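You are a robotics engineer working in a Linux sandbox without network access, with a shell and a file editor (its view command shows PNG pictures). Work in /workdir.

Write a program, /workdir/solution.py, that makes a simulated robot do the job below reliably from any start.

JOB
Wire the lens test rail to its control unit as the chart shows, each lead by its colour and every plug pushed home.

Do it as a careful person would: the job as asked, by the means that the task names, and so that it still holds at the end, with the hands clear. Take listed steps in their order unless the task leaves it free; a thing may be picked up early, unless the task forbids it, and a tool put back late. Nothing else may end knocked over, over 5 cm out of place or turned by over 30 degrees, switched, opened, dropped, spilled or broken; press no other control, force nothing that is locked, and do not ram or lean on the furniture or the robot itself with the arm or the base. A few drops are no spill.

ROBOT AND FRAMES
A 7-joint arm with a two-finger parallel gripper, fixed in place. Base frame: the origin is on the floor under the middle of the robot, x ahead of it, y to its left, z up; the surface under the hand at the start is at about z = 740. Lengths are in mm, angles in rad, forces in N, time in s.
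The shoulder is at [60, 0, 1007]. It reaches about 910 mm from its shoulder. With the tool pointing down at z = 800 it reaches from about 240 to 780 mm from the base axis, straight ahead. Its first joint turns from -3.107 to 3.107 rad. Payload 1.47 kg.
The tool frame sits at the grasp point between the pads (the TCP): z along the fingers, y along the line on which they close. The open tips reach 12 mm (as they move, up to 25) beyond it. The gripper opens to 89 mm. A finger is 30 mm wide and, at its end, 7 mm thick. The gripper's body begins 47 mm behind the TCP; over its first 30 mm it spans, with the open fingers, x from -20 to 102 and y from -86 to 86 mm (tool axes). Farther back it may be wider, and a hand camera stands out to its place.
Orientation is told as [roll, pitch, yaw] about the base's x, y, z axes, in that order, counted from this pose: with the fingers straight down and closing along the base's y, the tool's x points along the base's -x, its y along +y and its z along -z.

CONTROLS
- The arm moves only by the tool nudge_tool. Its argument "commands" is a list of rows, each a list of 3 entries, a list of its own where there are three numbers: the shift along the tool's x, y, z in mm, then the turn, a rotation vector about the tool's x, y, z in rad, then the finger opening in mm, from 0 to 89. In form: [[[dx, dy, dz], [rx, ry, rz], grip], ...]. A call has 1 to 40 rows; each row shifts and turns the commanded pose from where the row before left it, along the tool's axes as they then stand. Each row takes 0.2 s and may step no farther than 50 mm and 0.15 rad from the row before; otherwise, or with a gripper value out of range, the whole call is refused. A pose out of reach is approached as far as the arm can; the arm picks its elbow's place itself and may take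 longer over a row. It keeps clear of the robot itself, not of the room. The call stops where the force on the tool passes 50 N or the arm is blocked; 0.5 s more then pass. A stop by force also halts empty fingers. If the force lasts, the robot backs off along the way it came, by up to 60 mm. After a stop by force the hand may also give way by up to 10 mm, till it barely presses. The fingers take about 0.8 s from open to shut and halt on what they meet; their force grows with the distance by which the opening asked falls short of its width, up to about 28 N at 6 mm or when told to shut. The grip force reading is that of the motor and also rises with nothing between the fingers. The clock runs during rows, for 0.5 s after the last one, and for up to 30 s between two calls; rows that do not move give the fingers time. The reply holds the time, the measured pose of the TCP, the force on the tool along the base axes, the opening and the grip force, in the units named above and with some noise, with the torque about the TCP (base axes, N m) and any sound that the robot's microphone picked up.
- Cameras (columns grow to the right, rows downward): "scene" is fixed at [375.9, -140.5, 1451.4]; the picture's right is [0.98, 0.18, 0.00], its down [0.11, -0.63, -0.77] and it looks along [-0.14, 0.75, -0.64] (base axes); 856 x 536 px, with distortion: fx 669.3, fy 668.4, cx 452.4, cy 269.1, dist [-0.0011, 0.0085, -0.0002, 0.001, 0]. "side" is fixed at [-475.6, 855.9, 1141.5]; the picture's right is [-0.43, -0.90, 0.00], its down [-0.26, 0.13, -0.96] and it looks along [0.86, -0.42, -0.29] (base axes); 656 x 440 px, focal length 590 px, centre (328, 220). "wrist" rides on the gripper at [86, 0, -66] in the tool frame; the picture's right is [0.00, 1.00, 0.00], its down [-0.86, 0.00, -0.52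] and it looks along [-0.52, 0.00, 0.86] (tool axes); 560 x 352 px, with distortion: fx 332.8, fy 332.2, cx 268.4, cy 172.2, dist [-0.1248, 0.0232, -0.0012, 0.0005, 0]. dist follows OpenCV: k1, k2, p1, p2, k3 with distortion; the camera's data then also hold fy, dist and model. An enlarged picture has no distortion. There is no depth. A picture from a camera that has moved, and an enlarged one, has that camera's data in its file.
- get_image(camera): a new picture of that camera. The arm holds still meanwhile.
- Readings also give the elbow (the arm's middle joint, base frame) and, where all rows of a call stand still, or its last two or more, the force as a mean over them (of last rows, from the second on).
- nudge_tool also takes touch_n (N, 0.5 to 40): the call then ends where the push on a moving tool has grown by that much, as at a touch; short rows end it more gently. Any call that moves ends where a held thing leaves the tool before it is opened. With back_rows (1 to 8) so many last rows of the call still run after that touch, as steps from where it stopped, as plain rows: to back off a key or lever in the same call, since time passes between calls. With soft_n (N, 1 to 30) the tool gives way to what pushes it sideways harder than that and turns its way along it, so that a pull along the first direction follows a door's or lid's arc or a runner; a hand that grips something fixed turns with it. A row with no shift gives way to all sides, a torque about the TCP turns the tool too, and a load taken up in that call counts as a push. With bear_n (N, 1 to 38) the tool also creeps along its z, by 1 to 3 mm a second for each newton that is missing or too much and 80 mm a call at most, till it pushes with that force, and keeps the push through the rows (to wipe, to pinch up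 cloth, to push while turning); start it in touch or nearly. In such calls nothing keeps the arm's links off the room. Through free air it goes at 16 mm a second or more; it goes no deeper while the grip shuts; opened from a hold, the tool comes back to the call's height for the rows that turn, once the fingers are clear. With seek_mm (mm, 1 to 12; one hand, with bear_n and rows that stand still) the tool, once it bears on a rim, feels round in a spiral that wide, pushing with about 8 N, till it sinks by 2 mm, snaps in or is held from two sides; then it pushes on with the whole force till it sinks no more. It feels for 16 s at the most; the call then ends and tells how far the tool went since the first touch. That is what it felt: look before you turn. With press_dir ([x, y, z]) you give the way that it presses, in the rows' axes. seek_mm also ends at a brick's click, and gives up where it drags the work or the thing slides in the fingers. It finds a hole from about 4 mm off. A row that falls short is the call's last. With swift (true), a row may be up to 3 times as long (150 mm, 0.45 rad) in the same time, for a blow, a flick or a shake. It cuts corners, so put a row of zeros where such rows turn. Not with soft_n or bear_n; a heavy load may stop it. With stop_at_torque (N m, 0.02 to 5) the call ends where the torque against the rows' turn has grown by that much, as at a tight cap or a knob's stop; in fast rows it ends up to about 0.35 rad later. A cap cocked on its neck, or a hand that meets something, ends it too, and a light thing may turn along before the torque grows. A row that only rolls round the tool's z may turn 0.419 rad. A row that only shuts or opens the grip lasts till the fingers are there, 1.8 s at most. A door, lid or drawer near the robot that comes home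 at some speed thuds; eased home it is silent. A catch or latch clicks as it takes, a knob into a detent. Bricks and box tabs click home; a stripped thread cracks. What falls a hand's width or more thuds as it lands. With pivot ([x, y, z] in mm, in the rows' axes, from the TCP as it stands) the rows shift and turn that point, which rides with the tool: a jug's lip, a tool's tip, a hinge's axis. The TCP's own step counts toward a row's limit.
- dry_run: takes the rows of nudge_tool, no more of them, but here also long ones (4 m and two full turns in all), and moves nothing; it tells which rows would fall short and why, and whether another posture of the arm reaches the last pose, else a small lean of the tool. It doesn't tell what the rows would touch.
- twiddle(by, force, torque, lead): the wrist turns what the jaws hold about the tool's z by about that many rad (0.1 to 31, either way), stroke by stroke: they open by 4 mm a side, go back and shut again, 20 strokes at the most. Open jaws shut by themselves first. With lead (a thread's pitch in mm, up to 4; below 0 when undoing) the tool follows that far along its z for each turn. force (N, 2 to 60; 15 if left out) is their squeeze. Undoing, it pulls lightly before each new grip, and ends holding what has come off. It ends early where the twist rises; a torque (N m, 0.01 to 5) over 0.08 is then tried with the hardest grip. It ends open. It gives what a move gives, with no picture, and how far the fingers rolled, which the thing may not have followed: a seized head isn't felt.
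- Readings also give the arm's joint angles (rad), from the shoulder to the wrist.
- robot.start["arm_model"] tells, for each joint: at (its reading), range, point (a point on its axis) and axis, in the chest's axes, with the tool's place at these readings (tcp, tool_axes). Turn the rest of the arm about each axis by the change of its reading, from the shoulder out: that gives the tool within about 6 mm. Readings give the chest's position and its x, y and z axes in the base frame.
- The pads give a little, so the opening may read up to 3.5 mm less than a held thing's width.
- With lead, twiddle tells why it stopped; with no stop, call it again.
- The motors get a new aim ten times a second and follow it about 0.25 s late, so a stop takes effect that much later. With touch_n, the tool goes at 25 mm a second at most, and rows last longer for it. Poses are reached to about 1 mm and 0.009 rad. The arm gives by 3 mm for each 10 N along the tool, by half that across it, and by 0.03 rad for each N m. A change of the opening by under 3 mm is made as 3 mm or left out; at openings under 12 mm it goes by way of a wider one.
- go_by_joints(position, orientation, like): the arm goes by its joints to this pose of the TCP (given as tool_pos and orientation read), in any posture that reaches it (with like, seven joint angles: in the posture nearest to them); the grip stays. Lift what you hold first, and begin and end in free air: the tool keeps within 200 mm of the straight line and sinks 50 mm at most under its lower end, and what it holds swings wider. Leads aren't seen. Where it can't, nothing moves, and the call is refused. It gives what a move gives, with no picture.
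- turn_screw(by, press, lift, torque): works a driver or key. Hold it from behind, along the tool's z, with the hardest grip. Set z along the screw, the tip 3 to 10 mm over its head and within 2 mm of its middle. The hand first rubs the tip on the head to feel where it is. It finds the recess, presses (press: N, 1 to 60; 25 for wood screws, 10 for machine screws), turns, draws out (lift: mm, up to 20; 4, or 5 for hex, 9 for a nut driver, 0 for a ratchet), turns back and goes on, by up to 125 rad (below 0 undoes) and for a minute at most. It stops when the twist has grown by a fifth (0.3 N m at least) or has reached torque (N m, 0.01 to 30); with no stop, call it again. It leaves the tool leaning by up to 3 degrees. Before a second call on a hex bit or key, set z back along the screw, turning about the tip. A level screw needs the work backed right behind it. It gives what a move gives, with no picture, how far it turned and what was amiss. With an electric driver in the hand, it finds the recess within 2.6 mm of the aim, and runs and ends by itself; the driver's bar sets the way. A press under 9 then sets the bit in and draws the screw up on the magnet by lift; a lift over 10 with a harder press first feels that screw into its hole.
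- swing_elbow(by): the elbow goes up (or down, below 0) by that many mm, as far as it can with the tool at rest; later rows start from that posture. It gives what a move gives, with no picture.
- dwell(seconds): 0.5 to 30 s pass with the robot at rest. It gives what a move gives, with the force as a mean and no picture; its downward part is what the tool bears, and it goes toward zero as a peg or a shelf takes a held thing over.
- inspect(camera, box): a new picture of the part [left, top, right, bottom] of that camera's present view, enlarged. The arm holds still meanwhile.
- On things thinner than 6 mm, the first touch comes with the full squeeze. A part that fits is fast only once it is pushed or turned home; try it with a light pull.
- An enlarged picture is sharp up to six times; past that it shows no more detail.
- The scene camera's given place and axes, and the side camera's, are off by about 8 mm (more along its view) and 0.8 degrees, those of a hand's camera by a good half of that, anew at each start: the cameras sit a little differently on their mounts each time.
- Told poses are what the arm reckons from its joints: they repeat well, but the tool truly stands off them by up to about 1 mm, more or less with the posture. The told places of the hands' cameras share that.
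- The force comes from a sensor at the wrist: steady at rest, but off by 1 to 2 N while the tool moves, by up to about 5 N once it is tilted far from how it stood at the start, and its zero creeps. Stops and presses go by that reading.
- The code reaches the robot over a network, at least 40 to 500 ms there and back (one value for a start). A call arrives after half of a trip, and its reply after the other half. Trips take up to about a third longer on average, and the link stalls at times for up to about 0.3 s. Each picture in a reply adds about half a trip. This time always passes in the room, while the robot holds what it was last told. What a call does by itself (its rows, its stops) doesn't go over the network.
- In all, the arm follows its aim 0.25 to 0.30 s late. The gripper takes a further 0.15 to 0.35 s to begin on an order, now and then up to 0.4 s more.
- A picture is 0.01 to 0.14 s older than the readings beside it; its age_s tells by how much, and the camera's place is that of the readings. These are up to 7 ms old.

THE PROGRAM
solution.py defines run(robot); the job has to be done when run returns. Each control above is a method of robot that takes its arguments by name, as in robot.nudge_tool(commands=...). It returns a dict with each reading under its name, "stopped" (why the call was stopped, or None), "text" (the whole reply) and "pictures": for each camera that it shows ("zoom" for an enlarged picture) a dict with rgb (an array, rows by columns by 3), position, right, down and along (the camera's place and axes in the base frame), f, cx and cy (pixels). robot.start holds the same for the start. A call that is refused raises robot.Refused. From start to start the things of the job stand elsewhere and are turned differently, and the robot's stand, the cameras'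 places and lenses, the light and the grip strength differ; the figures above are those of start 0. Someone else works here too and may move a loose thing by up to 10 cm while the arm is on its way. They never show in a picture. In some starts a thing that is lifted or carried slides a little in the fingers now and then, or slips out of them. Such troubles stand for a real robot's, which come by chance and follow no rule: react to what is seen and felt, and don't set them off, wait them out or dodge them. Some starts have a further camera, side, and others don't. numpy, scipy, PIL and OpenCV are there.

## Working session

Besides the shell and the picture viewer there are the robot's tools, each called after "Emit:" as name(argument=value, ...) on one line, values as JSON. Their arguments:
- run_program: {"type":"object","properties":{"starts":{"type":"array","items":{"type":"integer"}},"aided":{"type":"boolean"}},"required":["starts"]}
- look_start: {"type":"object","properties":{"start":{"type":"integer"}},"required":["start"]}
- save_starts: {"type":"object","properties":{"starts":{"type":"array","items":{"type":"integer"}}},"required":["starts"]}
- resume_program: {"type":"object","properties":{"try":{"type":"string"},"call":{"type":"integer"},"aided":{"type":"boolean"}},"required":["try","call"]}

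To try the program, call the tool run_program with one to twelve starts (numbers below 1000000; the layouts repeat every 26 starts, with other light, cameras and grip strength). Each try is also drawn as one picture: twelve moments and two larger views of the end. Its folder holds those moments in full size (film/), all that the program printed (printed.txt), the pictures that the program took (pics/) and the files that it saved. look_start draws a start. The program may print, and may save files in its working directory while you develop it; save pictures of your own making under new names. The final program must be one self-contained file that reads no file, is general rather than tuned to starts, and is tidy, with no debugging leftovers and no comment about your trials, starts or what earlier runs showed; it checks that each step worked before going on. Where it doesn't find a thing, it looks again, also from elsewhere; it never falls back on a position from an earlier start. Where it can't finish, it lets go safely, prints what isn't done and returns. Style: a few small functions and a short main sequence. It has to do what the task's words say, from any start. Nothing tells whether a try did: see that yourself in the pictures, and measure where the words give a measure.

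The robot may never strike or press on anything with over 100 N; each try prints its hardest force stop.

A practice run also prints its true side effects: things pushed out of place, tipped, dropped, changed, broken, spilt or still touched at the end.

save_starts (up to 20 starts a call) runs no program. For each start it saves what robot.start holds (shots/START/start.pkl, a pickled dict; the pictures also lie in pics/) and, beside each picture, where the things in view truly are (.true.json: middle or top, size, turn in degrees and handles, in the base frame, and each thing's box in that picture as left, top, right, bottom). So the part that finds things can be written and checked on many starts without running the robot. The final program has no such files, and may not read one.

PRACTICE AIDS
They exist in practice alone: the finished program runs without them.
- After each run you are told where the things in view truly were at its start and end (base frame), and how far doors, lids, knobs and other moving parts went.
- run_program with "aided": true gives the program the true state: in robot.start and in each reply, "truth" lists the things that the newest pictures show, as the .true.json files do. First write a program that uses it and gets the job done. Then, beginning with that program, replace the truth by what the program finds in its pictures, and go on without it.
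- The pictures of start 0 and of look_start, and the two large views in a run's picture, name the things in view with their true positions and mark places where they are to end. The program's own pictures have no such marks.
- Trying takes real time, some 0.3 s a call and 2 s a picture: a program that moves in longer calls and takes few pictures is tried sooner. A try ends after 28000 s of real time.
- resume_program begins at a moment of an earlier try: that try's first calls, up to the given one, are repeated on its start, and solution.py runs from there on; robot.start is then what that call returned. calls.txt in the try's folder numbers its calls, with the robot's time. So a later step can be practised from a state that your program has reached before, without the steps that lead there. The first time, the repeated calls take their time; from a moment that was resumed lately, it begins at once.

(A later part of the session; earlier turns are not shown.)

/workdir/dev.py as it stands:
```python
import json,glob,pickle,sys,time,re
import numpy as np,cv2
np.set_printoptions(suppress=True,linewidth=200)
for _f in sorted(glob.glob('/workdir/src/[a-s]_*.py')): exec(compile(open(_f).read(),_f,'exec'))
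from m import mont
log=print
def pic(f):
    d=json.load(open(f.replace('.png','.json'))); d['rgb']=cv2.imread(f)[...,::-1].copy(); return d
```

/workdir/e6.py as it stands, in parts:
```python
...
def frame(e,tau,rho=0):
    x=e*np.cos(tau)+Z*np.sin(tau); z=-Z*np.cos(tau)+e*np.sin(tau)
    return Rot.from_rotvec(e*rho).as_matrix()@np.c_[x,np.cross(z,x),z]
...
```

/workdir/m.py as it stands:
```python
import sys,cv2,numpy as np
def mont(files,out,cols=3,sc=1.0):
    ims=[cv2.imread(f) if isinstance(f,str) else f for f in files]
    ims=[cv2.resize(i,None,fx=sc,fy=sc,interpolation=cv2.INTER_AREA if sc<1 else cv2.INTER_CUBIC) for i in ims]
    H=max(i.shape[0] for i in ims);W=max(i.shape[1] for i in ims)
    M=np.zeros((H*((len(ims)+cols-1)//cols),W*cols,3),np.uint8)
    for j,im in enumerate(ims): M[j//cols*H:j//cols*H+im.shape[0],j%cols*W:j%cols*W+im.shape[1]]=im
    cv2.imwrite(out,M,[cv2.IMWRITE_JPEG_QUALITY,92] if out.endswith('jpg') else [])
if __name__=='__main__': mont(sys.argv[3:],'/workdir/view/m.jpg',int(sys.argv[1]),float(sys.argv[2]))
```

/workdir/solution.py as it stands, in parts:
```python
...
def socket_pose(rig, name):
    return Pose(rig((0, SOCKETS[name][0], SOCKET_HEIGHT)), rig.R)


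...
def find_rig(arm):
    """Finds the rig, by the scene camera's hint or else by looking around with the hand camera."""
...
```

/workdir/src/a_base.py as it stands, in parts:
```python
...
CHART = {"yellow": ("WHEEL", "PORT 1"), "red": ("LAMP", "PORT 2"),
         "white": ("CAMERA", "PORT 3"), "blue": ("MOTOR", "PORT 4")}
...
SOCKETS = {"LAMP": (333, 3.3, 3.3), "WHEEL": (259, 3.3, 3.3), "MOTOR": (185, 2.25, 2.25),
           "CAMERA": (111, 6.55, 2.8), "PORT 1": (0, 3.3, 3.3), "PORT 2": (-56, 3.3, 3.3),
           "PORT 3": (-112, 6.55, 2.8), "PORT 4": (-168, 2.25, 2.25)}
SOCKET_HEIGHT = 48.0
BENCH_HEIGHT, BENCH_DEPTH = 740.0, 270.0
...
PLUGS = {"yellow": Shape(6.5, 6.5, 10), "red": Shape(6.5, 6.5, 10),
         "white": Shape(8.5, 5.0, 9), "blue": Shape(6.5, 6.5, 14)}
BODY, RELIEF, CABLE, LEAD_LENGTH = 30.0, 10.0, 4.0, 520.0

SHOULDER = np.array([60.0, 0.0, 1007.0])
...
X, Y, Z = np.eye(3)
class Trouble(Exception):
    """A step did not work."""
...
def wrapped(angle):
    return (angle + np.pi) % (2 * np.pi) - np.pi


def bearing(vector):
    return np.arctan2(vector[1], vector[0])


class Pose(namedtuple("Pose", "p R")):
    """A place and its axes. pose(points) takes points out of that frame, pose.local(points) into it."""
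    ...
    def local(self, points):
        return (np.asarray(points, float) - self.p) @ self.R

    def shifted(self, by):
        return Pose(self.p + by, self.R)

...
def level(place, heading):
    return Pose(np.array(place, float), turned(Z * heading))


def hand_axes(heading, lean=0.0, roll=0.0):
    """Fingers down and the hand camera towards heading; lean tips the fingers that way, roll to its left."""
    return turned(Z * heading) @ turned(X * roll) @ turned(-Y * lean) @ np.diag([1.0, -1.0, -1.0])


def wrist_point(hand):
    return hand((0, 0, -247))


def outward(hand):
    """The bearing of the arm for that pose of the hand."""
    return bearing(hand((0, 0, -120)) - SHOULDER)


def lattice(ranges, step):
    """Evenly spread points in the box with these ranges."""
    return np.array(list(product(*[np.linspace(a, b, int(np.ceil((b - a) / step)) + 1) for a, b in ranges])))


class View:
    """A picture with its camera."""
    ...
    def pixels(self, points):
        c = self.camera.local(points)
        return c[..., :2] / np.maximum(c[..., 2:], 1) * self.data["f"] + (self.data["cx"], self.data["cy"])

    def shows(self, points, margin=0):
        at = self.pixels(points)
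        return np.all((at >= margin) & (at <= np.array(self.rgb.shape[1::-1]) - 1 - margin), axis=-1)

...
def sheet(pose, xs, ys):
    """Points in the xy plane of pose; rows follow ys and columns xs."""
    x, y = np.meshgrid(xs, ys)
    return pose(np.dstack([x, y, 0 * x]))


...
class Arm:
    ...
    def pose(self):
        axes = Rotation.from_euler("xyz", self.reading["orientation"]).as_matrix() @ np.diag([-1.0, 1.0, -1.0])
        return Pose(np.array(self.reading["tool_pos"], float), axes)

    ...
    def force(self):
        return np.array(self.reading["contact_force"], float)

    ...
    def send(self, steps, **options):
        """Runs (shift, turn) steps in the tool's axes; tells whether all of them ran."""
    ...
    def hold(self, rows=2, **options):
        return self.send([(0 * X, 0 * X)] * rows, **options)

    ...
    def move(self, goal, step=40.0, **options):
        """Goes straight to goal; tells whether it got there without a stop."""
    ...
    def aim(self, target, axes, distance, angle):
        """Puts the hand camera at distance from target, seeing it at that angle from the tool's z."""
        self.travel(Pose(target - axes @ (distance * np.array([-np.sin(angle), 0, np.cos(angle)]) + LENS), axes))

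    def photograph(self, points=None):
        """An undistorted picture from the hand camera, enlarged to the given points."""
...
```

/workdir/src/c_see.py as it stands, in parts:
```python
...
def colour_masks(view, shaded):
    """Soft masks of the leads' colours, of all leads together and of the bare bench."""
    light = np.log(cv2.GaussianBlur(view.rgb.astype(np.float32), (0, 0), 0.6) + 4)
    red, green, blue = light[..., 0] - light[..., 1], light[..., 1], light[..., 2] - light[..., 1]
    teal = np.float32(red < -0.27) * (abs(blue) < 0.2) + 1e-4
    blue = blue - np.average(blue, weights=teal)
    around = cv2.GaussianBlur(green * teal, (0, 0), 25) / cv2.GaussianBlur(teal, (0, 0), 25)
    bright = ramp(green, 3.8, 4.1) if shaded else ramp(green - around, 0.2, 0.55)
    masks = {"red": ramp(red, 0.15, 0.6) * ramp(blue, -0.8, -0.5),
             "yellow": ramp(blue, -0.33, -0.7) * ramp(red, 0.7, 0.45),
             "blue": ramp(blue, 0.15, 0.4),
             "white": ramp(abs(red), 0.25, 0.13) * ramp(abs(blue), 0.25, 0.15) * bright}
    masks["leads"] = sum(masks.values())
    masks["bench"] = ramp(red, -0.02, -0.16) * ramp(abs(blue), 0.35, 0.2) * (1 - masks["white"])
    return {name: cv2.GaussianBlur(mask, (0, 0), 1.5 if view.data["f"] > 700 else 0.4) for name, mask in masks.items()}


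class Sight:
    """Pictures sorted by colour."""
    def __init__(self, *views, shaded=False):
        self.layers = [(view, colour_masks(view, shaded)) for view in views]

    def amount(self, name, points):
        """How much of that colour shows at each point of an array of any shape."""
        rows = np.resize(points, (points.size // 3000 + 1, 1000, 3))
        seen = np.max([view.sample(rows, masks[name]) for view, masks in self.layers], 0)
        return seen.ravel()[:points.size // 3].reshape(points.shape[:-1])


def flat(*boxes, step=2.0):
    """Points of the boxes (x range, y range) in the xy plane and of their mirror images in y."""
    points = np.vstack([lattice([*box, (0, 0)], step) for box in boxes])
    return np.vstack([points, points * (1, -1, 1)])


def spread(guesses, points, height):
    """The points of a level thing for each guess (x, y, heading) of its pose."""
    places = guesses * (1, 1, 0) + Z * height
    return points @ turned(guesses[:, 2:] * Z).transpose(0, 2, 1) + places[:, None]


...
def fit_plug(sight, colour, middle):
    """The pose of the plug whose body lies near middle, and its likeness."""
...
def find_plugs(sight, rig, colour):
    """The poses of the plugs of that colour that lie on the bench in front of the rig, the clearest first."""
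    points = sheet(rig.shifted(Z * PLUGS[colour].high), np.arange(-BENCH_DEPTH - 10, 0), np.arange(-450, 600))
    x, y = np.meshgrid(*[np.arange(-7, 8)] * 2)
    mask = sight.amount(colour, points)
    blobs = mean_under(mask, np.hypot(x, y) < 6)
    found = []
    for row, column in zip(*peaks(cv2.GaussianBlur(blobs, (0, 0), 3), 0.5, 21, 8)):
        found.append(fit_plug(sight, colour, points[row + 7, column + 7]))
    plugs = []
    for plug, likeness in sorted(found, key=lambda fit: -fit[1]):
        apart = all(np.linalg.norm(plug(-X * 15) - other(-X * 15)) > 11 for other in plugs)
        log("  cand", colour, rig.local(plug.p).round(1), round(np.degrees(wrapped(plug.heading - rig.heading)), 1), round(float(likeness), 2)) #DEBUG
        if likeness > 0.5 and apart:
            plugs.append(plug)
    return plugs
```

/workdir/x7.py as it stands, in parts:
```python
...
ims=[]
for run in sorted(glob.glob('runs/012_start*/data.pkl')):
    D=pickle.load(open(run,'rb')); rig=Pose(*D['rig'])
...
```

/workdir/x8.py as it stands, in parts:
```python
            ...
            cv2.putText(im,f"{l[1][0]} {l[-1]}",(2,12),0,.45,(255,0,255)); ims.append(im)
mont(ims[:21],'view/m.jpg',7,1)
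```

```bash
cd /workdir && python3 - <<'EOF'
s=open('src/c_see.py').read()
s=s.replace('''    return {name: cv2.GaussianBlur(mask, (0, 0), 1.5 if view.data["f"] > 700 else 0.4) for name, mask in masks.items()}''',
'''    blur = 0.7 * view.data["f"] / (view.camera.p[2] - BENCH_HEIGHT)
    return {name: cv2.GaussianBlur(mask, (0, 0), 2 if shaded else blur) for name, mask in masks.items()}''')
s=s.replace("        if likeness > 0.5 and apart:","        if likeness > 0.5 and apart and rig.local(plug([0 * X, -X * BODY]))[:, 0].max() < -3:")
s+='''

def body_ends(sight, colour, plug):
    """Where the plug's body seems to end and to begin along the x of that pose, or None if it does not show."""
    wide, step = PLUGS[colour].wide, 0.1
    along = np.arange(-BODY - 22, 18, step)
    widths = sight.amount(colour, sheet(plug, along, np.linspace(-wide - 1, wide + 1, 41))).mean(0) * (2 * wide + 2)
    full = cv2.morphologyEx(np.uint8(widths > 2 * wide - 2.7), cv2.MORPH_OPEN, np.ones((61, 1))).ravel()
    return along[np.nonzero(full)[0][[0, -1]]] if full.sum() * step > BODY / 2 else None


def follow_cable(sight, colour, plug, length=260):
    """Points STRIDE apart from the plug's front back along its cable, as far as that shows."""
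    line = [plug(-X * back) for back in np.arange(0, BODY + RELIEF + STRIDE, STRIDE)]
    bends, lost = np.linspace(-0.7, 0.7, 29), 0
    while len(line) * STRIDE < length and lost < 3:
        heading = bearing(line[-1] - line[-2])
        start = np.array([*line[-1][:2], BENCH_HEIGHT + CABLE])
        guesses = np.column_stack([np.tile(start[:2], (len(bends), 1)), heading + bends])
        ahead = spread(guesses, lattice([(3, 15), (-1.5, 1.5), (0, 0)], 1.5), start[2])
        seen = sight.amount(colour, ahead).mean(1)
        best = np.argmax(seen - 0.2 * bends ** 2)
        lost = lost + 1 if seen[best] < 0.25 else 0
        line.append(level(start, heading + bends[best])(X * STRIDE))
    return np.array(line[:len(line) - lost])


def survey(arm, rig, y=65):
    """The bench in front of the rig from high above."""
    arm.aim(rig((-120, y, 0)), hand_axes(rig.heading, 0.3), 450, 0.3)
    halves = [(y - 380, y + 45), (y - 45, y + 380)]
    return Sight(*[arm.photograph(rig(lattice([(-BENCH_DEPTH, 0), half, (0, 0)], 100))) for half in halves])


def look_down(arm, place, heading):
    """A close sight of a place from straight above, with the hand turned to heading."""
    arm.aim(place, hand_axes(heading, 0.25), 255, 0.25)
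    return Sight(arm.photograph(level(place, heading)(lattice([(-50, 50), (-50, 50), (0, 0)], 100))))


def look_in_hand(arm, colour, held):
    """How the ends of a plug show between the fingers; held is its supposed pose in the tool's frame."""
    plug = arm.pose.times(held)
    view = arm.photograph(plug(lattice([(-55, 22), (-20, 20), (0, 0)], 100)))
    return body_ends(Sight(view, shaded=True), colour, plug)


def socket_gap(arm, rig, colour, name):
    """How far the plug stands out from home in that socket, or None if none is there."""
    socket = socket_pose(rig, name)
    arm.aim(socket(-X * 10), hand_axes(rig.heading, 0.35), 230, 0.3)
    view = arm.photograph(socket(lattice([(-60, 10), (-40, 40), (0, 0)], 100)))
    ends = body_ends(Sight(view), colour, socket.shifted(Z * PLUGS[colour].high * 0.5))
    log("gap", name, ends) #DEBUG
    return None if ends is None else -BODY - ends[0]
'''
open('src/c_see.py','w').write(s)
s=open('src/a_base.py').read()
s=s.replace('''    def shifted(self, by):''','''    def times(self, inner):
        return Pose(self(inner.p), self.R @ inner.R)

    def shifted(self, by):''')
s=s.replace('''BODY, RELIEF, CABLE, LEAD_LENGTH = 30.0, 10.0, 4.0, 520.0
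''','''BODY, RELIEF, CABLE, STRIDE = 30.0, 10.0, 4.0, 6.0

# The hand with its fingers nearly shut, as boxes in the tool's frame; a plug is held GRIP_BACK behind its front.
TIP, FINGER_HALF, FINGER_THICK, GRIP_BACK = 25.3, 15.0, 7.0, 21.0
HAND = [((-16, 16), (-18, 18), (12, 25)), ((-16, 16), (-24, 24), (-5, 12)), ((-14, 14), (-42, 42), (-22, -22)),
        ((-12, 12), (-62, 62), (-42, -42)), ((-22, 28), (-53, 53), (-125, -47)), ((77, 100), (-14, 14), (-83, -68)),
        ((28, 111), (-14, 14), (-102, -89)), ((-57, -33), (-20, 20), (-123, -85))]
WRIST_REACH = 690.0
''')
open('src/a_base.py','w').write(s)
EOF
cat > src/d_plan.py <<'EOF'


# ---------------------------------------------------------------- choosing grips

# A grip: the hand's pose with the fingertips on the bench, its lean, and half the width of what it takes.
Grip = namedtuple("Grip", "hand lean wide")
HAND_POINTS = np.vstack([lattice(box, 12) for box in HAND])


def opening_for(wide):
    return 2 * wide + 8


def grip_at(place, heading, lean, roll, wide):
    """The grip round place, on the axis of something that lies on the bench."""
    axes = hand_axes(heading, lean, roll)
    outer = opening_for(wide) / 2 + FINGER_THICK
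    corners = lattice([(-FINGER_HALF, FINGER_HALF), (-outer, outer), (TIP, TIP)], 100) @ axes.T
    height = BENCH_HEIGHT - corners[:, 2].min()
    return Grip(Pose(place + axes[:, 2] * (height - place[2]) / axes[2, 2], axes), lean, wide)


def within_reach(hand):
    return np.linalg.norm(wrist_point(hand) - SHOULDER) < WRIST_REACH


def clears_rig(hand, rig, filled):
    """Whether the hand in that pose keeps off the rig and off the plugs in the filled sockets."""
    x, y, z = rig.local(hand(HAND_POINTS)).T
    hits = (x > -4) & (y > -215) & (y < 372) & (z < np.where(y > 65, 140, 105))
    for name in filled:
        hits |= (x > -BODY - RELIEF - 12) & (abs(y - SOCKETS[name][0]) < 14) & (abs(z - SOCKET_HEIGHT) < 12)
    return not hits.any()


def feasible(hand, rig, filled):
    twist = wrapped(hand.heading - outward(hand))
    return within_reach(hand) and abs(twist) < 2.95 and clears_rig(hand, rig, filled)


def has_room(sight, colour, grip):
    """Whether the fingers would come down on bare bench, with no other lead between them."""
    outer = opening_for(grip.wide) / 2 + FINGER_THICK + 1.5
    length = (-FINGER_HALF - 2.5, FINGER_HALF + 2.5)
    under, between = (grip.hand(flat((length, across)) + Z * (TIP - 3))
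                      for across in ((grip.wide + 3, outer), (1, grip.wide + 2)))
    foreign = sight.amount("leads", between) - sight.amount(colour, between)
    return (sight.amount("bench", under) < 0.5).sum() < 3 and (foreign > 0.6).sum() < 4


def pin_is_free(sight, colour, plug):
    """Whether no cable lies across the plug's front end."""
    wide, _, pin = PLUGS[colour]
    return (sight.amount("bench", plug(flat(((-4, pin), (wide + 3, wide + 3)), step=1))) < 0.5).sum() < 3


def insertion_tilt(rig, colour, name):
    """The least lean and roll of the hand with which the arm reaches that socket."""
    socket = socket_pose(rig, name)
    side = np.sign(rig.R[:, 1] @ (socket.p - SHOULDER))
    tilts = [(0.09, 0), (0.09, 0.1), (0.09, 0.2), (0.14, 0.2), (0.14, 0.3), (0.18, 0.3), (0.18, 0.4), (0.24, 0.4)]
    for lean, roll in tilts:
        roll *= side * (colour != "white")
        axes = hand_axes(rig.heading, lean, roll)
        if within_reach(Pose(socket(X * (12 - GRIP_BACK)) - axes[:, 2] * (TIP - 4), axes)):
            break
    return lean, roll


def plug_grip(plug, colour, lean, rig, filled):
    """The most upright grip with that lean that takes the plug and clears the rig, or None."""
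    for roll in (0,) if colour == "white" else (0, 0.1, -0.1, 0.2, -0.2, 0.3, -0.3):
        grip = grip_at(plug(-X * GRIP_BACK), plug.heading, lean, roll, PLUGS[colour].wide)
        if feasible(grip.hand, rig, filled):
            return grip
    return None


def haul_grips(sight, colour, line, rig, filled):
    """The free grips along a lead from its plug on, each with its distance from the plug's front."""
    for index in range(1, len(line) - 3):
        back = index * STRIDE
        if BODY + 4 < back < BODY + FINGER_HALF + 3:
            continue
        on_body = back < BODY + 5
        heading = bearing(line[max(index - 2, 0)] - line[index + 2])
        rolls = (0, 0.15, -0.15, 0.3, -0.3) if on_body and colour != "white" else (0, 0.1, -0.1)
        grips = (grip_at(line[index], heading + flip, 0, roll, PLUGS[colour].wide if on_body else 4)
                 for roll in rolls for flip in (0, np.pi))
        grip = next((grip for grip in grips if feasible(grip.hand, rig, filled)), None)
        if grip and has_room(sight, colour, grip):
            yield grip, back


def free_place(sight, rig, filled, start, back):
    """A pose on bare bench for a plug that hangs back mm from the fingers; start is where they took hold."""
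    places = rig(lattice([(-225, -75), (-200, 330), (0, 0)], 10))
    turns = np.array([0, 0.4, -0.4, 0.8, -0.8, 1.2, -1.2])
    guesses = np.array([(x, y, start.heading + turn) for x, y, _ in places for turn in turns])
    zones = [(flat(((-48, 16), (2, 22)), step=4), 1500), (flat(((-60, 28), (2, 36)), step=6), 300),
             (flat(((-back - 18, -back + 18), (2, 16)), step=4), 500)]
    cost = sum(weight * (1 - sight.amount("bench", spread(guesses, zone, BENCH_HEIGHT + 3)).mean(1))
               for zone, weight in zones)
    holds = spread(guesses, -X[None] * back, BENCH_HEIGHT)[:, 0]
    cost += 0.25 * np.linalg.norm(holds - start.p, axis=1) + 15 * abs(guesses[:, 2] - start.heading)
    for index in np.argsort(cost):
        place = level((*guesses[index, :2], BENCH_HEIGHT + CABLE), guesses[index, 2])
        hands = [grip_at(place(-X * b), place.heading, 0.1, 0, 10).hand for b in (GRIP_BACK, back)]
        if all(feasible(hand.shifted(rig.R[:, 0] * 10), rig, filled) for hand in hands):
            log("free place", rig.local(place.p).round(), np.degrees(wrapped(place.heading - rig.heading)).round(), cost[index].round()) #DEBUG
            return place
    raise Trouble("no free place on the bench")
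EOF
cat > src/e_do.py <<'EOF'


# ---------------------------------------------------------------- handling

def touch_down(arm, hand):
    """Lowers the hand along its fingers until it touches; returns how far above hand that was."""
    down = hand.R[:, 2]
    arm.move(hand.shifted(-down * 90))
    arm.move(hand.shifted(-down * 24))
    if arm.move(hand.shifted(-down * 6), step=5, touch_n=5):
        arm.move(hand.shifted(down * 3), step=1, touch_n=3.5)
    above = arm.pose.p[2] - hand.p[2]
    arm.send([(-Z * (0.9 + 0.3 * abs(arm.force[2])), 0 * X), (0 * X, 0 * X)])
    return above


def rise(arm, by=70):
    arm.move(arm.pose.shifted(-arm.pose.R[:, 2] * by), step=20)


def let_go(arm, wide):
    arm.grip(opening_for(wide) + 2)
    rise(arm, 120)


def pinch(arm, grip, widths):
    """Takes what lies in the grip; its width must be within widths."""
    arm.opening = opening_for(grip.wide)
    above = touch_down(arm, grip.hand)
    log("touched", round(above, 2)) #DEBUG
    if above > 2.3:
        rise(arm, 120)
        raise Trouble("the fingers came down on something")
    width = arm.grip(0)
    log("width", width) #DEBUG
    if not widths[0] <= width <= widths[1]:
        let_go(arm, grip.wide)
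        raise Trouble("the fingers did not take what they should")


def haul(arm, rig, sight, colour, plug, filled):
    """Lifts a plug that cannot be taken as it lies, by the nearest free part of its lead, onto free bench."""
    line = follow_cable(sight, colour, plug)
    grip, back = next(haul_grips(sight, colour, line, rig, filled), (None, 0))
    if grip is None:
        raise Trouble(f"no free place to take hold of the {colour} lead")
    index = round(back / STRIDE)
    start = level(line[index], bearing(line[max(index - 2, 0)] - line[index + 2]))
    place = free_place(sight, rig, filled, start, back)
    log("haul", colour, back, rig.local(start.p).round()) #DEBUG
    if not has_room(look_down(arm, start.p, grip.hand.heading), colour, grip):
        raise Trouble(f"the {colour} lead is not where it was")
    pinch(arm, grip, (0.5, 2 * grip.wide + 1.5))
    heading = grip.hand.heading + wrapped(place.heading - start.heading)
    end = grip_at(place(-X * back), heading, 0, 0, grip.wide).hand
    height = np.clip(back + 25, 75, 170)
    rise(arm, height)
    arm.move(end.shifted(Z * height + place.R[:, 0] * max(back - 60, 0)), step=20)
    arm.move(end.shifted(Z * 22), step=12)
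    arm.move(end.shifted(Z * 4), step=4, touch_n=4)
    let_go(arm, grip.wide)


def push(arm, socket, held, force, **options):
    """Pushes the held plug along the socket's axis; returns how far its body stays from the face."""
    arm.hold(15, bear_n=force, press_dir=(arm.pose.R.T @ socket.R[:, 0]).tolist(), **options)
    log("push", force, socket.local(arm.pose(held.p)).round(1), (arm.force @ socket.R).round(1), arm.sounds) #DEBUG
    return -socket.local(arm.pose(held.p))[0]


def ease_off(arm, socket):
    arm.hold(10, bear_n=1.5, press_dir=(arm.pose.R.T @ socket.R[:, 0]).tolist())


def insert(arm, socket, home, held, pin, seek):
    """Pushes the held plug in, home being the hand's pose at the end; tells whether it went home."""
    inward = socket.R[:, 0]
    for gap in (14, 7, 4):
        arm.move(home.shifted(-inward * (pin + gap)), step=15)
    log("before", socket.local(arm.pose(held.p)).round(1)) #DEBUG
    arm.sounds = ""
    feel = dict(seek_mm=4, pivot=held(X * pin).tolist()) if seek else {}
    gap = push(arm, socket, held, 19, **feel)
    if "snap" not in arm.sounds and gap < pin - 2:
        gap = push(arm, socket, held, 26)
    ease_off(arm, socket)
    if "snap" in arm.sounds or gap < 1.5:
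        return True
    arm.move(arm.pose.shifted(-inward * (pin + 20)), step=4)
    return False


def has_slipped(arm, colour, held, ends):
    now = look_in_hand(arm, colour, held) if arm.reading["width"] > 2 * PLUGS[colour].wide - 3 else None
    log("in hand", ends.round(2), None if now is None else (now - ends).round(2), arm.reading["width"]) #DEBUG
    return now is None or abs(now - ends).max() > 1.5


def plug_in(arm, rig, colour, plug, name, filled):
    """Takes the plug that was seen at that pose and pushes it home in the socket."""
    wide, _, pin = PLUGS[colour]
    lean, roll = insertion_tilt(rig, colour, name)
    sight = look_down(arm, plug(-X * BODY / 2), plug.heading)
    plug, likeness = fit_plug(sight, colour, plug(-X * BODY / 2))
    grip = plug_grip(plug, colour, lean, rig, filled)
    log("close", colour, name, rig.local(plug.p).round(1), np.degrees(wrapped(plug.heading - rig.heading)).round(1), round(float(likeness), 2), lean, roll) #DEBUG
    if likeness < 0.6 or not (grip and has_room(sight, colour, grip) and pin_is_free(sight, colour, plug)):
        raise Trouble(f"the {colour} plug does not lie free where it was seen")
    pinch(arm, grip, (2 * wide - 1.5, 2 * wide + 1))
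    held = Pose(arm.pose.local(plug.p) * (1, 0, 1), hand_axes(0, lean).T)
    ends = look_in_hand(arm, colour, held)
    if ends is None:
        let_go(arm, wide)
        raise Trouble(f"the {colour} plug is not in the fingers")
    socket, axes = socket_pose(rig, name), hand_axes(rig.heading, lean, roll)
    home = Pose(socket.p - axes @ held.p, axes)
    stage = home.shifted(Z * 30 - socket.R[:, 0] * 65)
    rise(arm, 75)
    for seek in (False, True):
        arm.move(stage, step=25)
        if has_slipped(arm, colour, held, ends):
            break
        if insert(arm, socket, home, held, pin, seek):
            return let_go(arm, wide)
    touch_down(arm, grip.hand)
    let_go(arm, wide)
    raise Trouble(f"the {colour} plug slipped or did not go into {name}")


# ---------------------------------------------------------------- the job

def nearer_socket(rig, colour, plug, filled):
    """Of the lead's open sockets, the one on the side where its cable lies."""
    return min((name for name in CHART[colour] if name not in filled),
               key=lambda name: np.linalg.norm(socket_pose(rig, name).p - plug(-X * 150)))


def next_step(arm, rig, filled):
    """Plugs in the free plug nearest to the rig, or else frees one."""
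    sight = survey(arm, rig)
    wanted = {colour: sum(name not in filled for name in names) for colour, names in CHART.items()}
    plugs = [(colour, plug) for colour in CHART if wanted[colour]
             for plug in find_plugs(sight, rig, colour)[:wanted[colour]]]
    if not plugs:
        raise Trouble("no loose plug seen")
    plugs.sort(key=lambda found: -rig.local(found[1](-X * GRIP_BACK))[0])
    for colour, plug in plugs:
        name = nearer_socket(rig, colour, plug, filled)
        grip = plug_grip(plug, colour, insertion_tilt(rig, colour, name)[0], rig, filled)
        if grip is None:
            return haul(arm, rig, sight, colour, plug, filled)
        if has_room(sight, colour, grip) and pin_is_free(sight, colour, plug):
            plug_in(arm, rig, colour, plug, name, filled)
            return filled.add(name)
    haul(arm, rig, sight, *plugs[0], filled)


def run(robot):
    robot = Logged(robot) #DEBUG
    arm, filled = Arm(robot), set()
    rig = find_rig(arm)
    keep("rig", (rig.p, rig.R, arm.mount_error)) #DEBUG
    for _ in range(22):
        if len(filled) == len(SOCKETS):
            break
        try:
            next_step(arm, rig, filled)
        except Trouble as trouble:
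            print("Trying again:", trouble)
            log("TROUBLE", trouble) #DEBUG
    gaps = {name: socket_gap(arm, rig, colour, name) for colour, names in CHART.items() for name in names}
    print({name: None if gap is None else round(float(gap), 1) for name, gap in gaps.items()})
EOF
cat > src/t_debug.py <<'EOF'


import pickle as _pickle #DEBUG
_state = {"n": 0, "clock": 0}


def log(*a):
    with open("log.txt", "a") as f:
        print(f"[{_state['n']} {_state['clock']}]", *a, file=f)


def keep(name, thing):
    _pickle.dump(thing, open(name + ".pkl", "wb"))


class Logged:
    def __init__(self, robot):
        self.r, self.start, self.Refused = robot, robot.start, robot.Refused
        np.set_printoptions(suppress=True, linewidth=200)

    def __getattr__(self, name):
        def call(**k):
            _state["n"] += 1
            opts = {a: (len(b) if a == "commands" else np.round(b, 2).tolist() if not isinstance(b, str) else b) for a, b in k.items()}
            try:
                r = getattr(self.r, name)(**k)
            except self.Refused as e:
                log("   .", name, opts, "REFUSED", e)
                raise
            _state["clock"] = r.get("clock", _state["clock"])
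            if name == "inspect":
                keep(f"pic{_state['n']:03d}", r["pictures"]["zoom"])
                log("   .", name, opts["box"])
            else:
                log("   .", name[:5], opts, *[r.get(x) for x in ("tool_pos", "joint angles", "contact_force", "width", "stopped", "heard")])
            return r
        return call
EOF
cat > build.sh <<'EOF'
#!/bin/bash
cd /workdir
if [ "$1" = final ]; then cat src/[a-e]_*.py | grep -v '#DEBUG' > solution.py
else cat src/[a-e]_*.py src/t_debug.py $1 > solution.py; fi
python3 -m py_compile solution.py && wc -l solution.py
EOF
chmod +x build.sh; ./build.sh
cat > x9.py <<'EOF'
from dev import *
import dev
dev.log=lambda *a:None
ims=[]
for run in sorted(glob.glob('runs/012_start*/data.pkl')):
    D=pickle.load(open(run,'rb')); rig=Pose(*D['rig']); v=View(D['ov'],D['err']); S=Sight(v); out=run[9:16]; t0=time.time()
    im=cv2.resize(v.rgb[...,::-1],None,fx=1.5,fy=1.5)[:330].copy(); px=lambda p:np.int32(np.round((v.pixels(p)+.5)*1.5-.5))
    for c in CHART:
        for p in find_plugs(S,rig,c):
            n=nearer_socket(rig,c,p,set()); g=plug_grip(p,c,insertion_tilt(rig,c,n)[0],rig,set())
            ok=g is not None and has_room(S,c,g) and pin_is_free(S,c,p)
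            if not ok:
                line=follow_cable(S,c,p); cv2.polylines(im,[px(line)],False,(255,0,255))
                h,back=next(haul_grips(S,c,line,rig,set()),(None,0))
                out+=f" | {c} x{rig.local(p(-X*21))[0]:.0f} {'rig' if g is None else 'cable'} back{back}"
                if h:
                    i=round(back/6); st=level(line[i],bearing(line[max(i-2,0)]-line[i+2])); pl=free_place(S,rig,set(),st,back)
                    cv2.circle(im,tuple(px(st.p)),8,(0,0,0),1); cv2.arrowedLine(im,tuple(px(pl(-X*back))),tuple(px(pl(X*10))),(0,255,0),1,tipLength=.1)
    print(out,round(time.time()-t0,1),[insertion_tilt(rig,c,n) for c,n in (('red','LAMP'),('yellow','WHEEL'),('white','CAMERA'))].__repr__().replace('np.float64',''))
    ims.append(im)
mont(ims[:10],'view/m.jpg',2,1)
EOF
python3 x9.py
```

```text
868 solution.py
start1/ | yellow x-171 cable back48.0 | red x-54 cable back30.0 | red x-98 cable back174.0 0.9 [(0.09, (0.2)), (0.09, (0.0)), (0.09, (0.0))]
start10 | yellow x-52 cable back12.0 | blue x-93 cable back48.0 0.7 [(0.09, (0.2)), (0.09, (0.0)), (0.09, (0.0))]
start11 | yellow x-46 rig back6.0 | red x-24 rig back144.0 0.6 [(0.18, (0.3)), (0.09, (0.2)), (0.09, (0.0))]
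start13 | red x-178 cable back54.0 | red x-229 cable back54.0 | blue x-147 cable back48.0 | blue x-193 cable back48.0 1.2 [(0.09, (0.2)), (0.09, (0.0)), (0.09, (0.0))]
start3/ | blue x-142 cable back168.0 0.6 [(0.18, (0.3)), (0.09, (0.1)), (0.09, (0.0))]
start4/ | yellow x-29 rig back0 | red x-67 cable back0 0.6 [(0.09, (0.2)), (0.09, (0.0)), (0.09, (0.0))]
start5/ | yellow x-41 rig back0 0.5 [(0.14, (0.3)), (0.09, (0.1)), (0.09, (0.0))]
start6/ 0.3 [(0.09, (0.1)), (0.09, (0.0)), (0.09, (0.0))]
start8/ | red x-44 rig back6.0 0.5 [(0.09, (0.1)), (0.09, (0.0)), (0.09, (0.0))]
start9/ | yellow x-36 rig back84.0 0.4 [(0.09, (0.0)), (0.09, (0.0)), (0.09, (0.0))]
```

View /workdir/view/m.jpg

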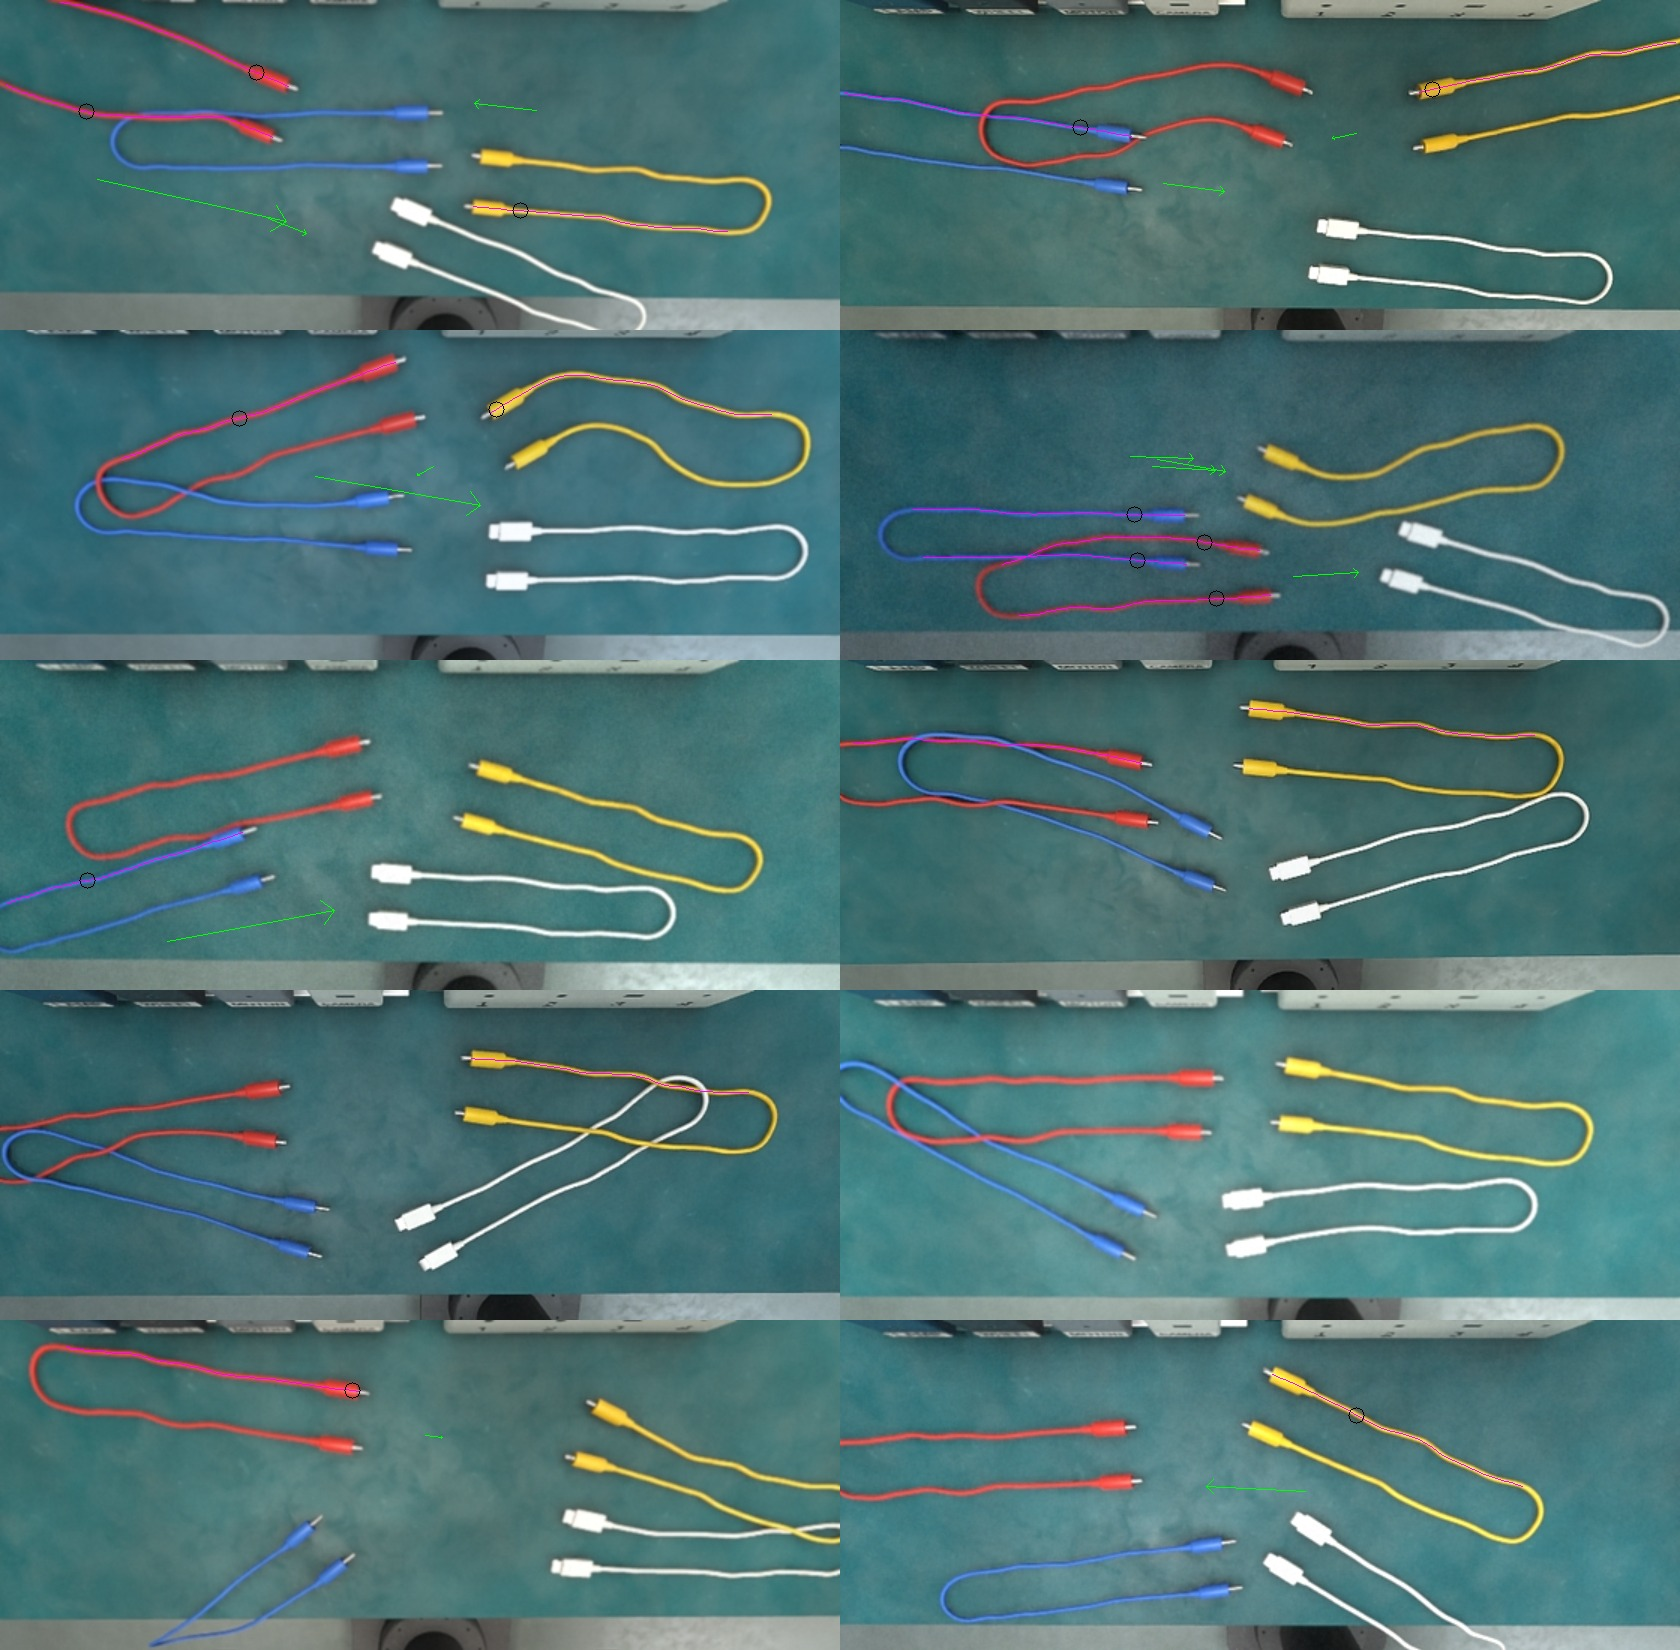

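```bash
cd /workdir && python3 - <<'EOF'
s=open('src/c_see.py').read()
s=s.replace('''        self.layers = [(view, colour_masks(view, shaded)) for view in views]
''','''        self.layers = [(view, colour_masks(view, shaded)) for view in views]
        self.fringe = 1.2 + 3 * (views[0].camera.p[2] - BENCH_HEIGHT) / views[0].data["f"]
''')
open('src/c_see.py','w').write(s)
s=open('src/d_plan.py').read()
s=s.replace("((grip.wide + 3, outer), (1, grip.wide + 2))","((grip.wide + sight.fringe, outer), (1, grip.wide + sight.fringe))")
s=s.replace('''    return (sight.amount("bench", plug(flat(((-4, pin), (wide + 3, wide + 3)), step=1))) < 0.5).sum() < 3''',
'''    beside = plug(flat(((-4, pin), (wide + sight.fringe,) * 2), step=1))
    return (sight.amount("bench", beside) < 0.5).sum() < 3''')
open('src/d_plan.py','w').write(s)
EOF
./build.sh
```

```text
870 solution.py
```

Emit:
run_program(starts=[6], aided=true)

```text
start 6: the program ran to its end; ended at 905 s after 516 calls; force stops 0; side effects: none; picture: runs/013_start6/film.png
truly, at the start (base frame, mm): yellow lead middle [502.0, 19.0, 742.0]; yellow plug middle [500.0, 175.0, 746.0], turned -5.0 degrees; yellow plug middle [548.0, 171.0, 746.0], turned -9.0 degrees; red lead middle [514.0, 428.0, 743.0]; red plug middle [493.0, 278.0, 746.0], turned 178.0 degrees; red plug middle [540.0, 266.0, 746.0], turned 179.0 degrees; white lead middle [420.0, 63.0, 742.0]; white plug middle [383.0, 217.0, 745.0], turned 11.0 degrees; white plug middle [431.0, 220.0, 745.0], turned 7.0 degrees; blue lead middle [479.0, 482.0, 743.0]; blue plug middle [382.0, 355.0, 746.0], turned 151.0 degrees; blue plug middle [424.0, 332.0, 746.0], turned 154.0 degrees
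truly, at the end (base frame, mm): yellow lead middle [431.0, 152.0, 750.0]; yellow plug middle [480.0, 254.0, 747.0], turned 34.0 degrees; yellow plug middle [579.0, 164.0, 787.0], turned -90.0 degrees; red lead middle [502.0, 305.0, 770.0]; red plug middle [580.0, 497.0, 788.0], turned -89.0 degrees; red plug middle [580.0, 108.0, 788.0], turned -90.0 degrees; white lead middle [441.0, 161.0, 760.0]; white plug middle [579.0, 275.0, 788.0], turned -90.0 degrees; white plug middle [580.0, 52.0, 788.0], turned -90.0 degrees; blue lead middle [401.0, 348.0, 750.0]; blue plug middle [388.0, 356.0, 747.0], turned 161.0 degrees; blue plug middle [582.0, 349.0, 788.0], turned -90.0 degrees
Trying again: the red plug slipped or did not go into LAMP
Trying again: the yellow plug slipped or did not go into WHEEL
Trying again: the yellow plug slipped or did not go into WHEEL
Trying again: the yellow plug slipped or did not go into WHEEL
Trying again: the yellow plug slipped or did not go into WHEEL
Trying again: the yellow plug slipped or did not go into WHEEL
Trying again: the yellow plug slipped or did not go into WHEEL
Trying again: the yellow plug slipped or did not go into WHEEL
Trying again: the yellow plug slipped or did not go into WHEEL
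Trying again: the blue plug slipped or did not go into PORT 4
Trying again: no free place to take hold of the yellow lead
Trying again: no free place to take hold of the yellow lead
Trying again: no free place to take hold of the yellow lead
Trying again: no free place to take hold of the yellow lead
{'WHEEL': None, 'PORT 1': -1.0, 'LAMP': -1.6, 'PORT 2': -1.0, 'CAMERA': -1.1, 'PORT 3': -0.9, 'MOTOR': -1.3, 'PORT 4': None}
```

```bash
cd /workdir && grep -v "  cand\|   \. " runs/013_start6/log.txt | cut -c1-140 | head -120
```

```text
[3 5.1] rough [619. 166. 740.] 1.6 [593.8 160.7 740. ] 0.3 0.808535580773368
[21 32.8] fit 20 20 0.14 [594.27 163.05 740.  ] -0.02 [ 2.2442  1.3557 -0.5748  0.0089 -0.001  -0.0053]
[21 32.8] fit 20 20 0.17 [594.22 163.04 740.  ] -0.01 [ 1.9901  1.674  -0.4399  0.0099 -0.0002 -0.005 ]
[21 32.8] fit 20 20 0.13 [594.26 163.   740.  ] -0.02 [ 1.9656  1.3229 -0.5335  0.0088 -0.     -0.0049]
[28 44.7] close yellow PORT 1 [-44.2  23.1   6.5] 82.0 0.9 0.09 0.0
[33 54.9] touched -0.73
[34 56.6] width 12.5
[38 63.0] in hand [-32.6  -1.1] [1.4 0.1] 12.5
[41 67.9] before [-13.9  -0.1   0.8]
[42 71.8] push 19 [ 1.   0.4 -1.9] [-19.1  -2.7   5.3] snap
[52 86.5] close red LAMP [-55.2  87.    6.5] -90.8 0.89 0.09 0.1
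[57 95.9] touched -0.69
[58 97.6] width 12.8
[61 102.0] in hand [-32.6  -1.1] None 0.0
[68 115.6] TROUBLE the red plug slipped or did not go into LAMP
[72 119.5] free place [-185.  110.    4.] -39.0 36.0
[72 119.5] haul red 6.0 [-52. 142.   6.]
[80 136.3] touched -0.53
[81 137.8] width 12.8
[94 161.0] close yellow WHEEL [-90.4  28.1   6.5] 77.2 0.88 0.09 0.0
[99 170.4] touched -0.56
[100 172.0] width 12.8
[104 177.9] in hand [-32.4  -0.9] [1.7 0.4] 12.8
[111 192.3] TROUBLE the yellow plug slipped or did not go into WHEEL
[118 201.5] close red LAMP [-98.8  97.6   6.5] -63.4 0.9 0.09 0.1
[123 210.7] touched -0.25
[124 212.3] width 12.8
[128 217.8] in hand [-31.9  -0.1] [ 0.  -1.1] 13.1
[131 222.6] before [-13.8  -0.2   0.3]
[132 226.5] push 19 [ 1.7  0.5 -1.1] [-18.4  -9.5   4.6] snap
[142 243.1] close white PORT 3 [-164.5   71.4    5. ] 95.6 0.89 0.09 0.0
[147 252.3] touched -0.05
[148 254.0] width 17.3
[152 260.2] in hand [-34.3   2.5] [0.9 0.6] 17.3
[155 265.1] before [-12.8   0.1  -0. ]
[156 268.9] push 19 [-0.2  0.8 -0.4] [-18.8  -1.4   8. ] snap
[166 286.2] close yellow WHEEL [-83.1  41.7   6.5] 92.4 0.86 0.09 0.0
[171 295.8] touched -0.63
[172 297.3] width 12.8
[176 303.9] in hand [-40.3  -1.3] [2.8 0.6] 12.8
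[183 318.9] TROUBLE the yellow plug slipped or did not go into WHEEL
[190 329.4] close yellow WHEEL [-79.4  41.9   6.5] 82.1 0.86 0.09 0.0
[195 338.9] touched -0.93
[196 340.6] width 12.8
[200 347.2] in hand [-39.1  -0.8] [2.4 0.9] 12.8
[207 362.5] TROUBLE the yellow plug slipped or did not go into WHEEL
[214 372.4] close yellow WHEEL [-74.3  42.4   6.5] 70.7 0.85 0.09 0.0
[219 381.9] touched -1.03
[220 383.6] width 13.1
[224 389.6] in hand [-39.6  -2.5] [1.4 0.8] 13.1
[227 394.5] before [-14.3   0.8   0.3]
[228 398.4] push 19 [-4.6  0.7  0.3] [-17.8  -7.4   5.7] 
[229 402.3] push 26 [-2.   0.7 -1.6] [-26.1 -10.7   7.8] 
[233 409.3] in hand [-39.6  -2.5] [ 1.9 -1.3] 12.8
[240 424.7] TROUBLE the yellow plug slipped or did not go into WHEEL
[247 434.2] close yellow WHEEL [-74.   41.9   6.5] 68.3 0.86 0.09 0.0
[252 443.8] touched -0.83
[253 445.3] width 13.1
[257 451.3] in hand [-36.8  -0.5] [1.1 0.5] 13.1
[260 456.2] before [-14.    0.6   0.8]
[261 460.1] push 19 [-6.   0.7  0.5] [-20.2  -8.4   6.9] 
[262 464.0] push 26 [-4.9  0.8 -0.5] [-26.3 -11.    8.4] 
[266 470.9] in hand [-36.8  -0.5] [ 1.5 -0.9] 12.8
[273 486.2] TROUBLE the yellow plug slipped or did not go into WHEEL
[280 495.4] close yellow WHEEL [-73.4  43.2   6.5] 65.9 0.86 0.09 0.0
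[285 505.3] touched -0.79
[286 506.8] width 12.8
[290 512.7] in hand [-37.8  -0.9] [1.8 0.7] 12.8
[297 527.5] TROUBLE the yellow plug slipped or did not go into WHEEL
[304 537.0] close yellow WHEEL [-71.7  43.    6.5] 61.8 0.86 0.09 0.0
[309 546.5] touched -0.59
[310 547.9] width 12.8
[314 553.6] in hand [-39.3  -1.4] [1.5 0.5] 12.8
[321 568.0] TROUBLE the yellow plug slipped or did not go into WHEEL
[328 577.2] close yellow WHEEL [-70.4  42.1   6.5] 58.7 0.86 0.09 0.0
[333 587.0] touched -0.59
[334 588.5] width 12.8
[338 594.1] in hand [-39.3  -1.6] [1.3 0.5] 12.8
[341 599.1] before [-13.7   0.1   0.5]
[342 603.0] push 19 [-5.2  0.3  1.7] [-18.5  -7.7   8.8] 
[343 606.8] push 26 [-5.1  0.5  1.5] [-26.3 -11.2  11. ] 
[347 614.0] in hand [-39.3  -1.6] [1.4 0.4] 12.8
[350 618.9] before [-13.7   0.2  -0.2]
[351 636.9] push 19 [-5.1 -0.2  4.4] [-7.4  7.   0.4] 
[352 640.7] push 26 [-3.6  0.3  4.1] [-26.4  -1.2   8. ] 
[361 659.9] TROUBLE the yellow plug slipped or did not go into WHEEL
[368 669.3] close blue MOTOR [-174.9  155.4    6.5] -110.1 0.89 0.09 0.0
[373 679.1] touched -0.35
[374 680.6] width 12.8
[378 687.2] in hand [-32.3   0.4] [ 1.1 -0.7] 12.8
[381 692.2] before [-17.9   0.2   0.3]
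[382 696.2] push 19 [ 1.6  0.5 -0.8] [-18.6  -6.1   6.9] snap
[392 711.4] close red PORT 2 [-191.6   99.6    6.5] -59.5 0.89 0.09 0.0
[397 720.5] touched -0.05
[398 722.0] width 12.8
[402 727.2] in hand [-32.7  -1.3] [ 0.7 -0.3] 12.8
[405 732.1] before [-13.9  -0.1   0.5]
[406 736.0] push 19 [ 1.7  0.6 -0.3] [-19.2  -2.    8.2] snap
[416 751.0] close blue PORT 4 [-213.3  175.     6.5] -94.0 0.89 0.09 -0.0
[421 760.6] touched -0.05
[422 762.0] width 12.8
[426 768.8] in hand [-32.9   0.3] [ 2.1 -1.5] 12.8
[433 784.0] TROUBLE the blue plug slipped or did not go into PORT 4
[437 788.1] free place [-165.  110.    4.] 115.0 39.0
[437 788.1] haul yellow 84.0 [-115.  -29.    4.]
[445 803.5] touched 0.0
[446 805.2] width 2.9
[459 828.7] close white CAMERA [-201.6   77.5    5. ] 41.8 0.91 0.09 0.0
[464 838.4] touched -0.25
[465 839.8] width 17.3
[469 844.5] in hand [-34.2   2.5] [0.6 0.2] 17.3
[472 849.4] before [-12.6   0.5  -0.2]
[473 853.2] push 19 [0.2 0.6 0.1] [-18.2  -5.7   7.4] snap
[480 863.2] TROUBLE no free place to take hold of the yellow lead
[484 866.7] TROUBLE no free place to take hold of the yellow lead
[488 870.1] TROUBLE no free place to take hold of the yellow lead
[492 873.5] TROUBLE no free place to take hold of the yellow lead
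[495 877.9] gap WHEEL None
[498 881.2] gap PORT 1 [-29.   -0.3]
[501 884.9] gap LAMP [-28.4   0.9]
```

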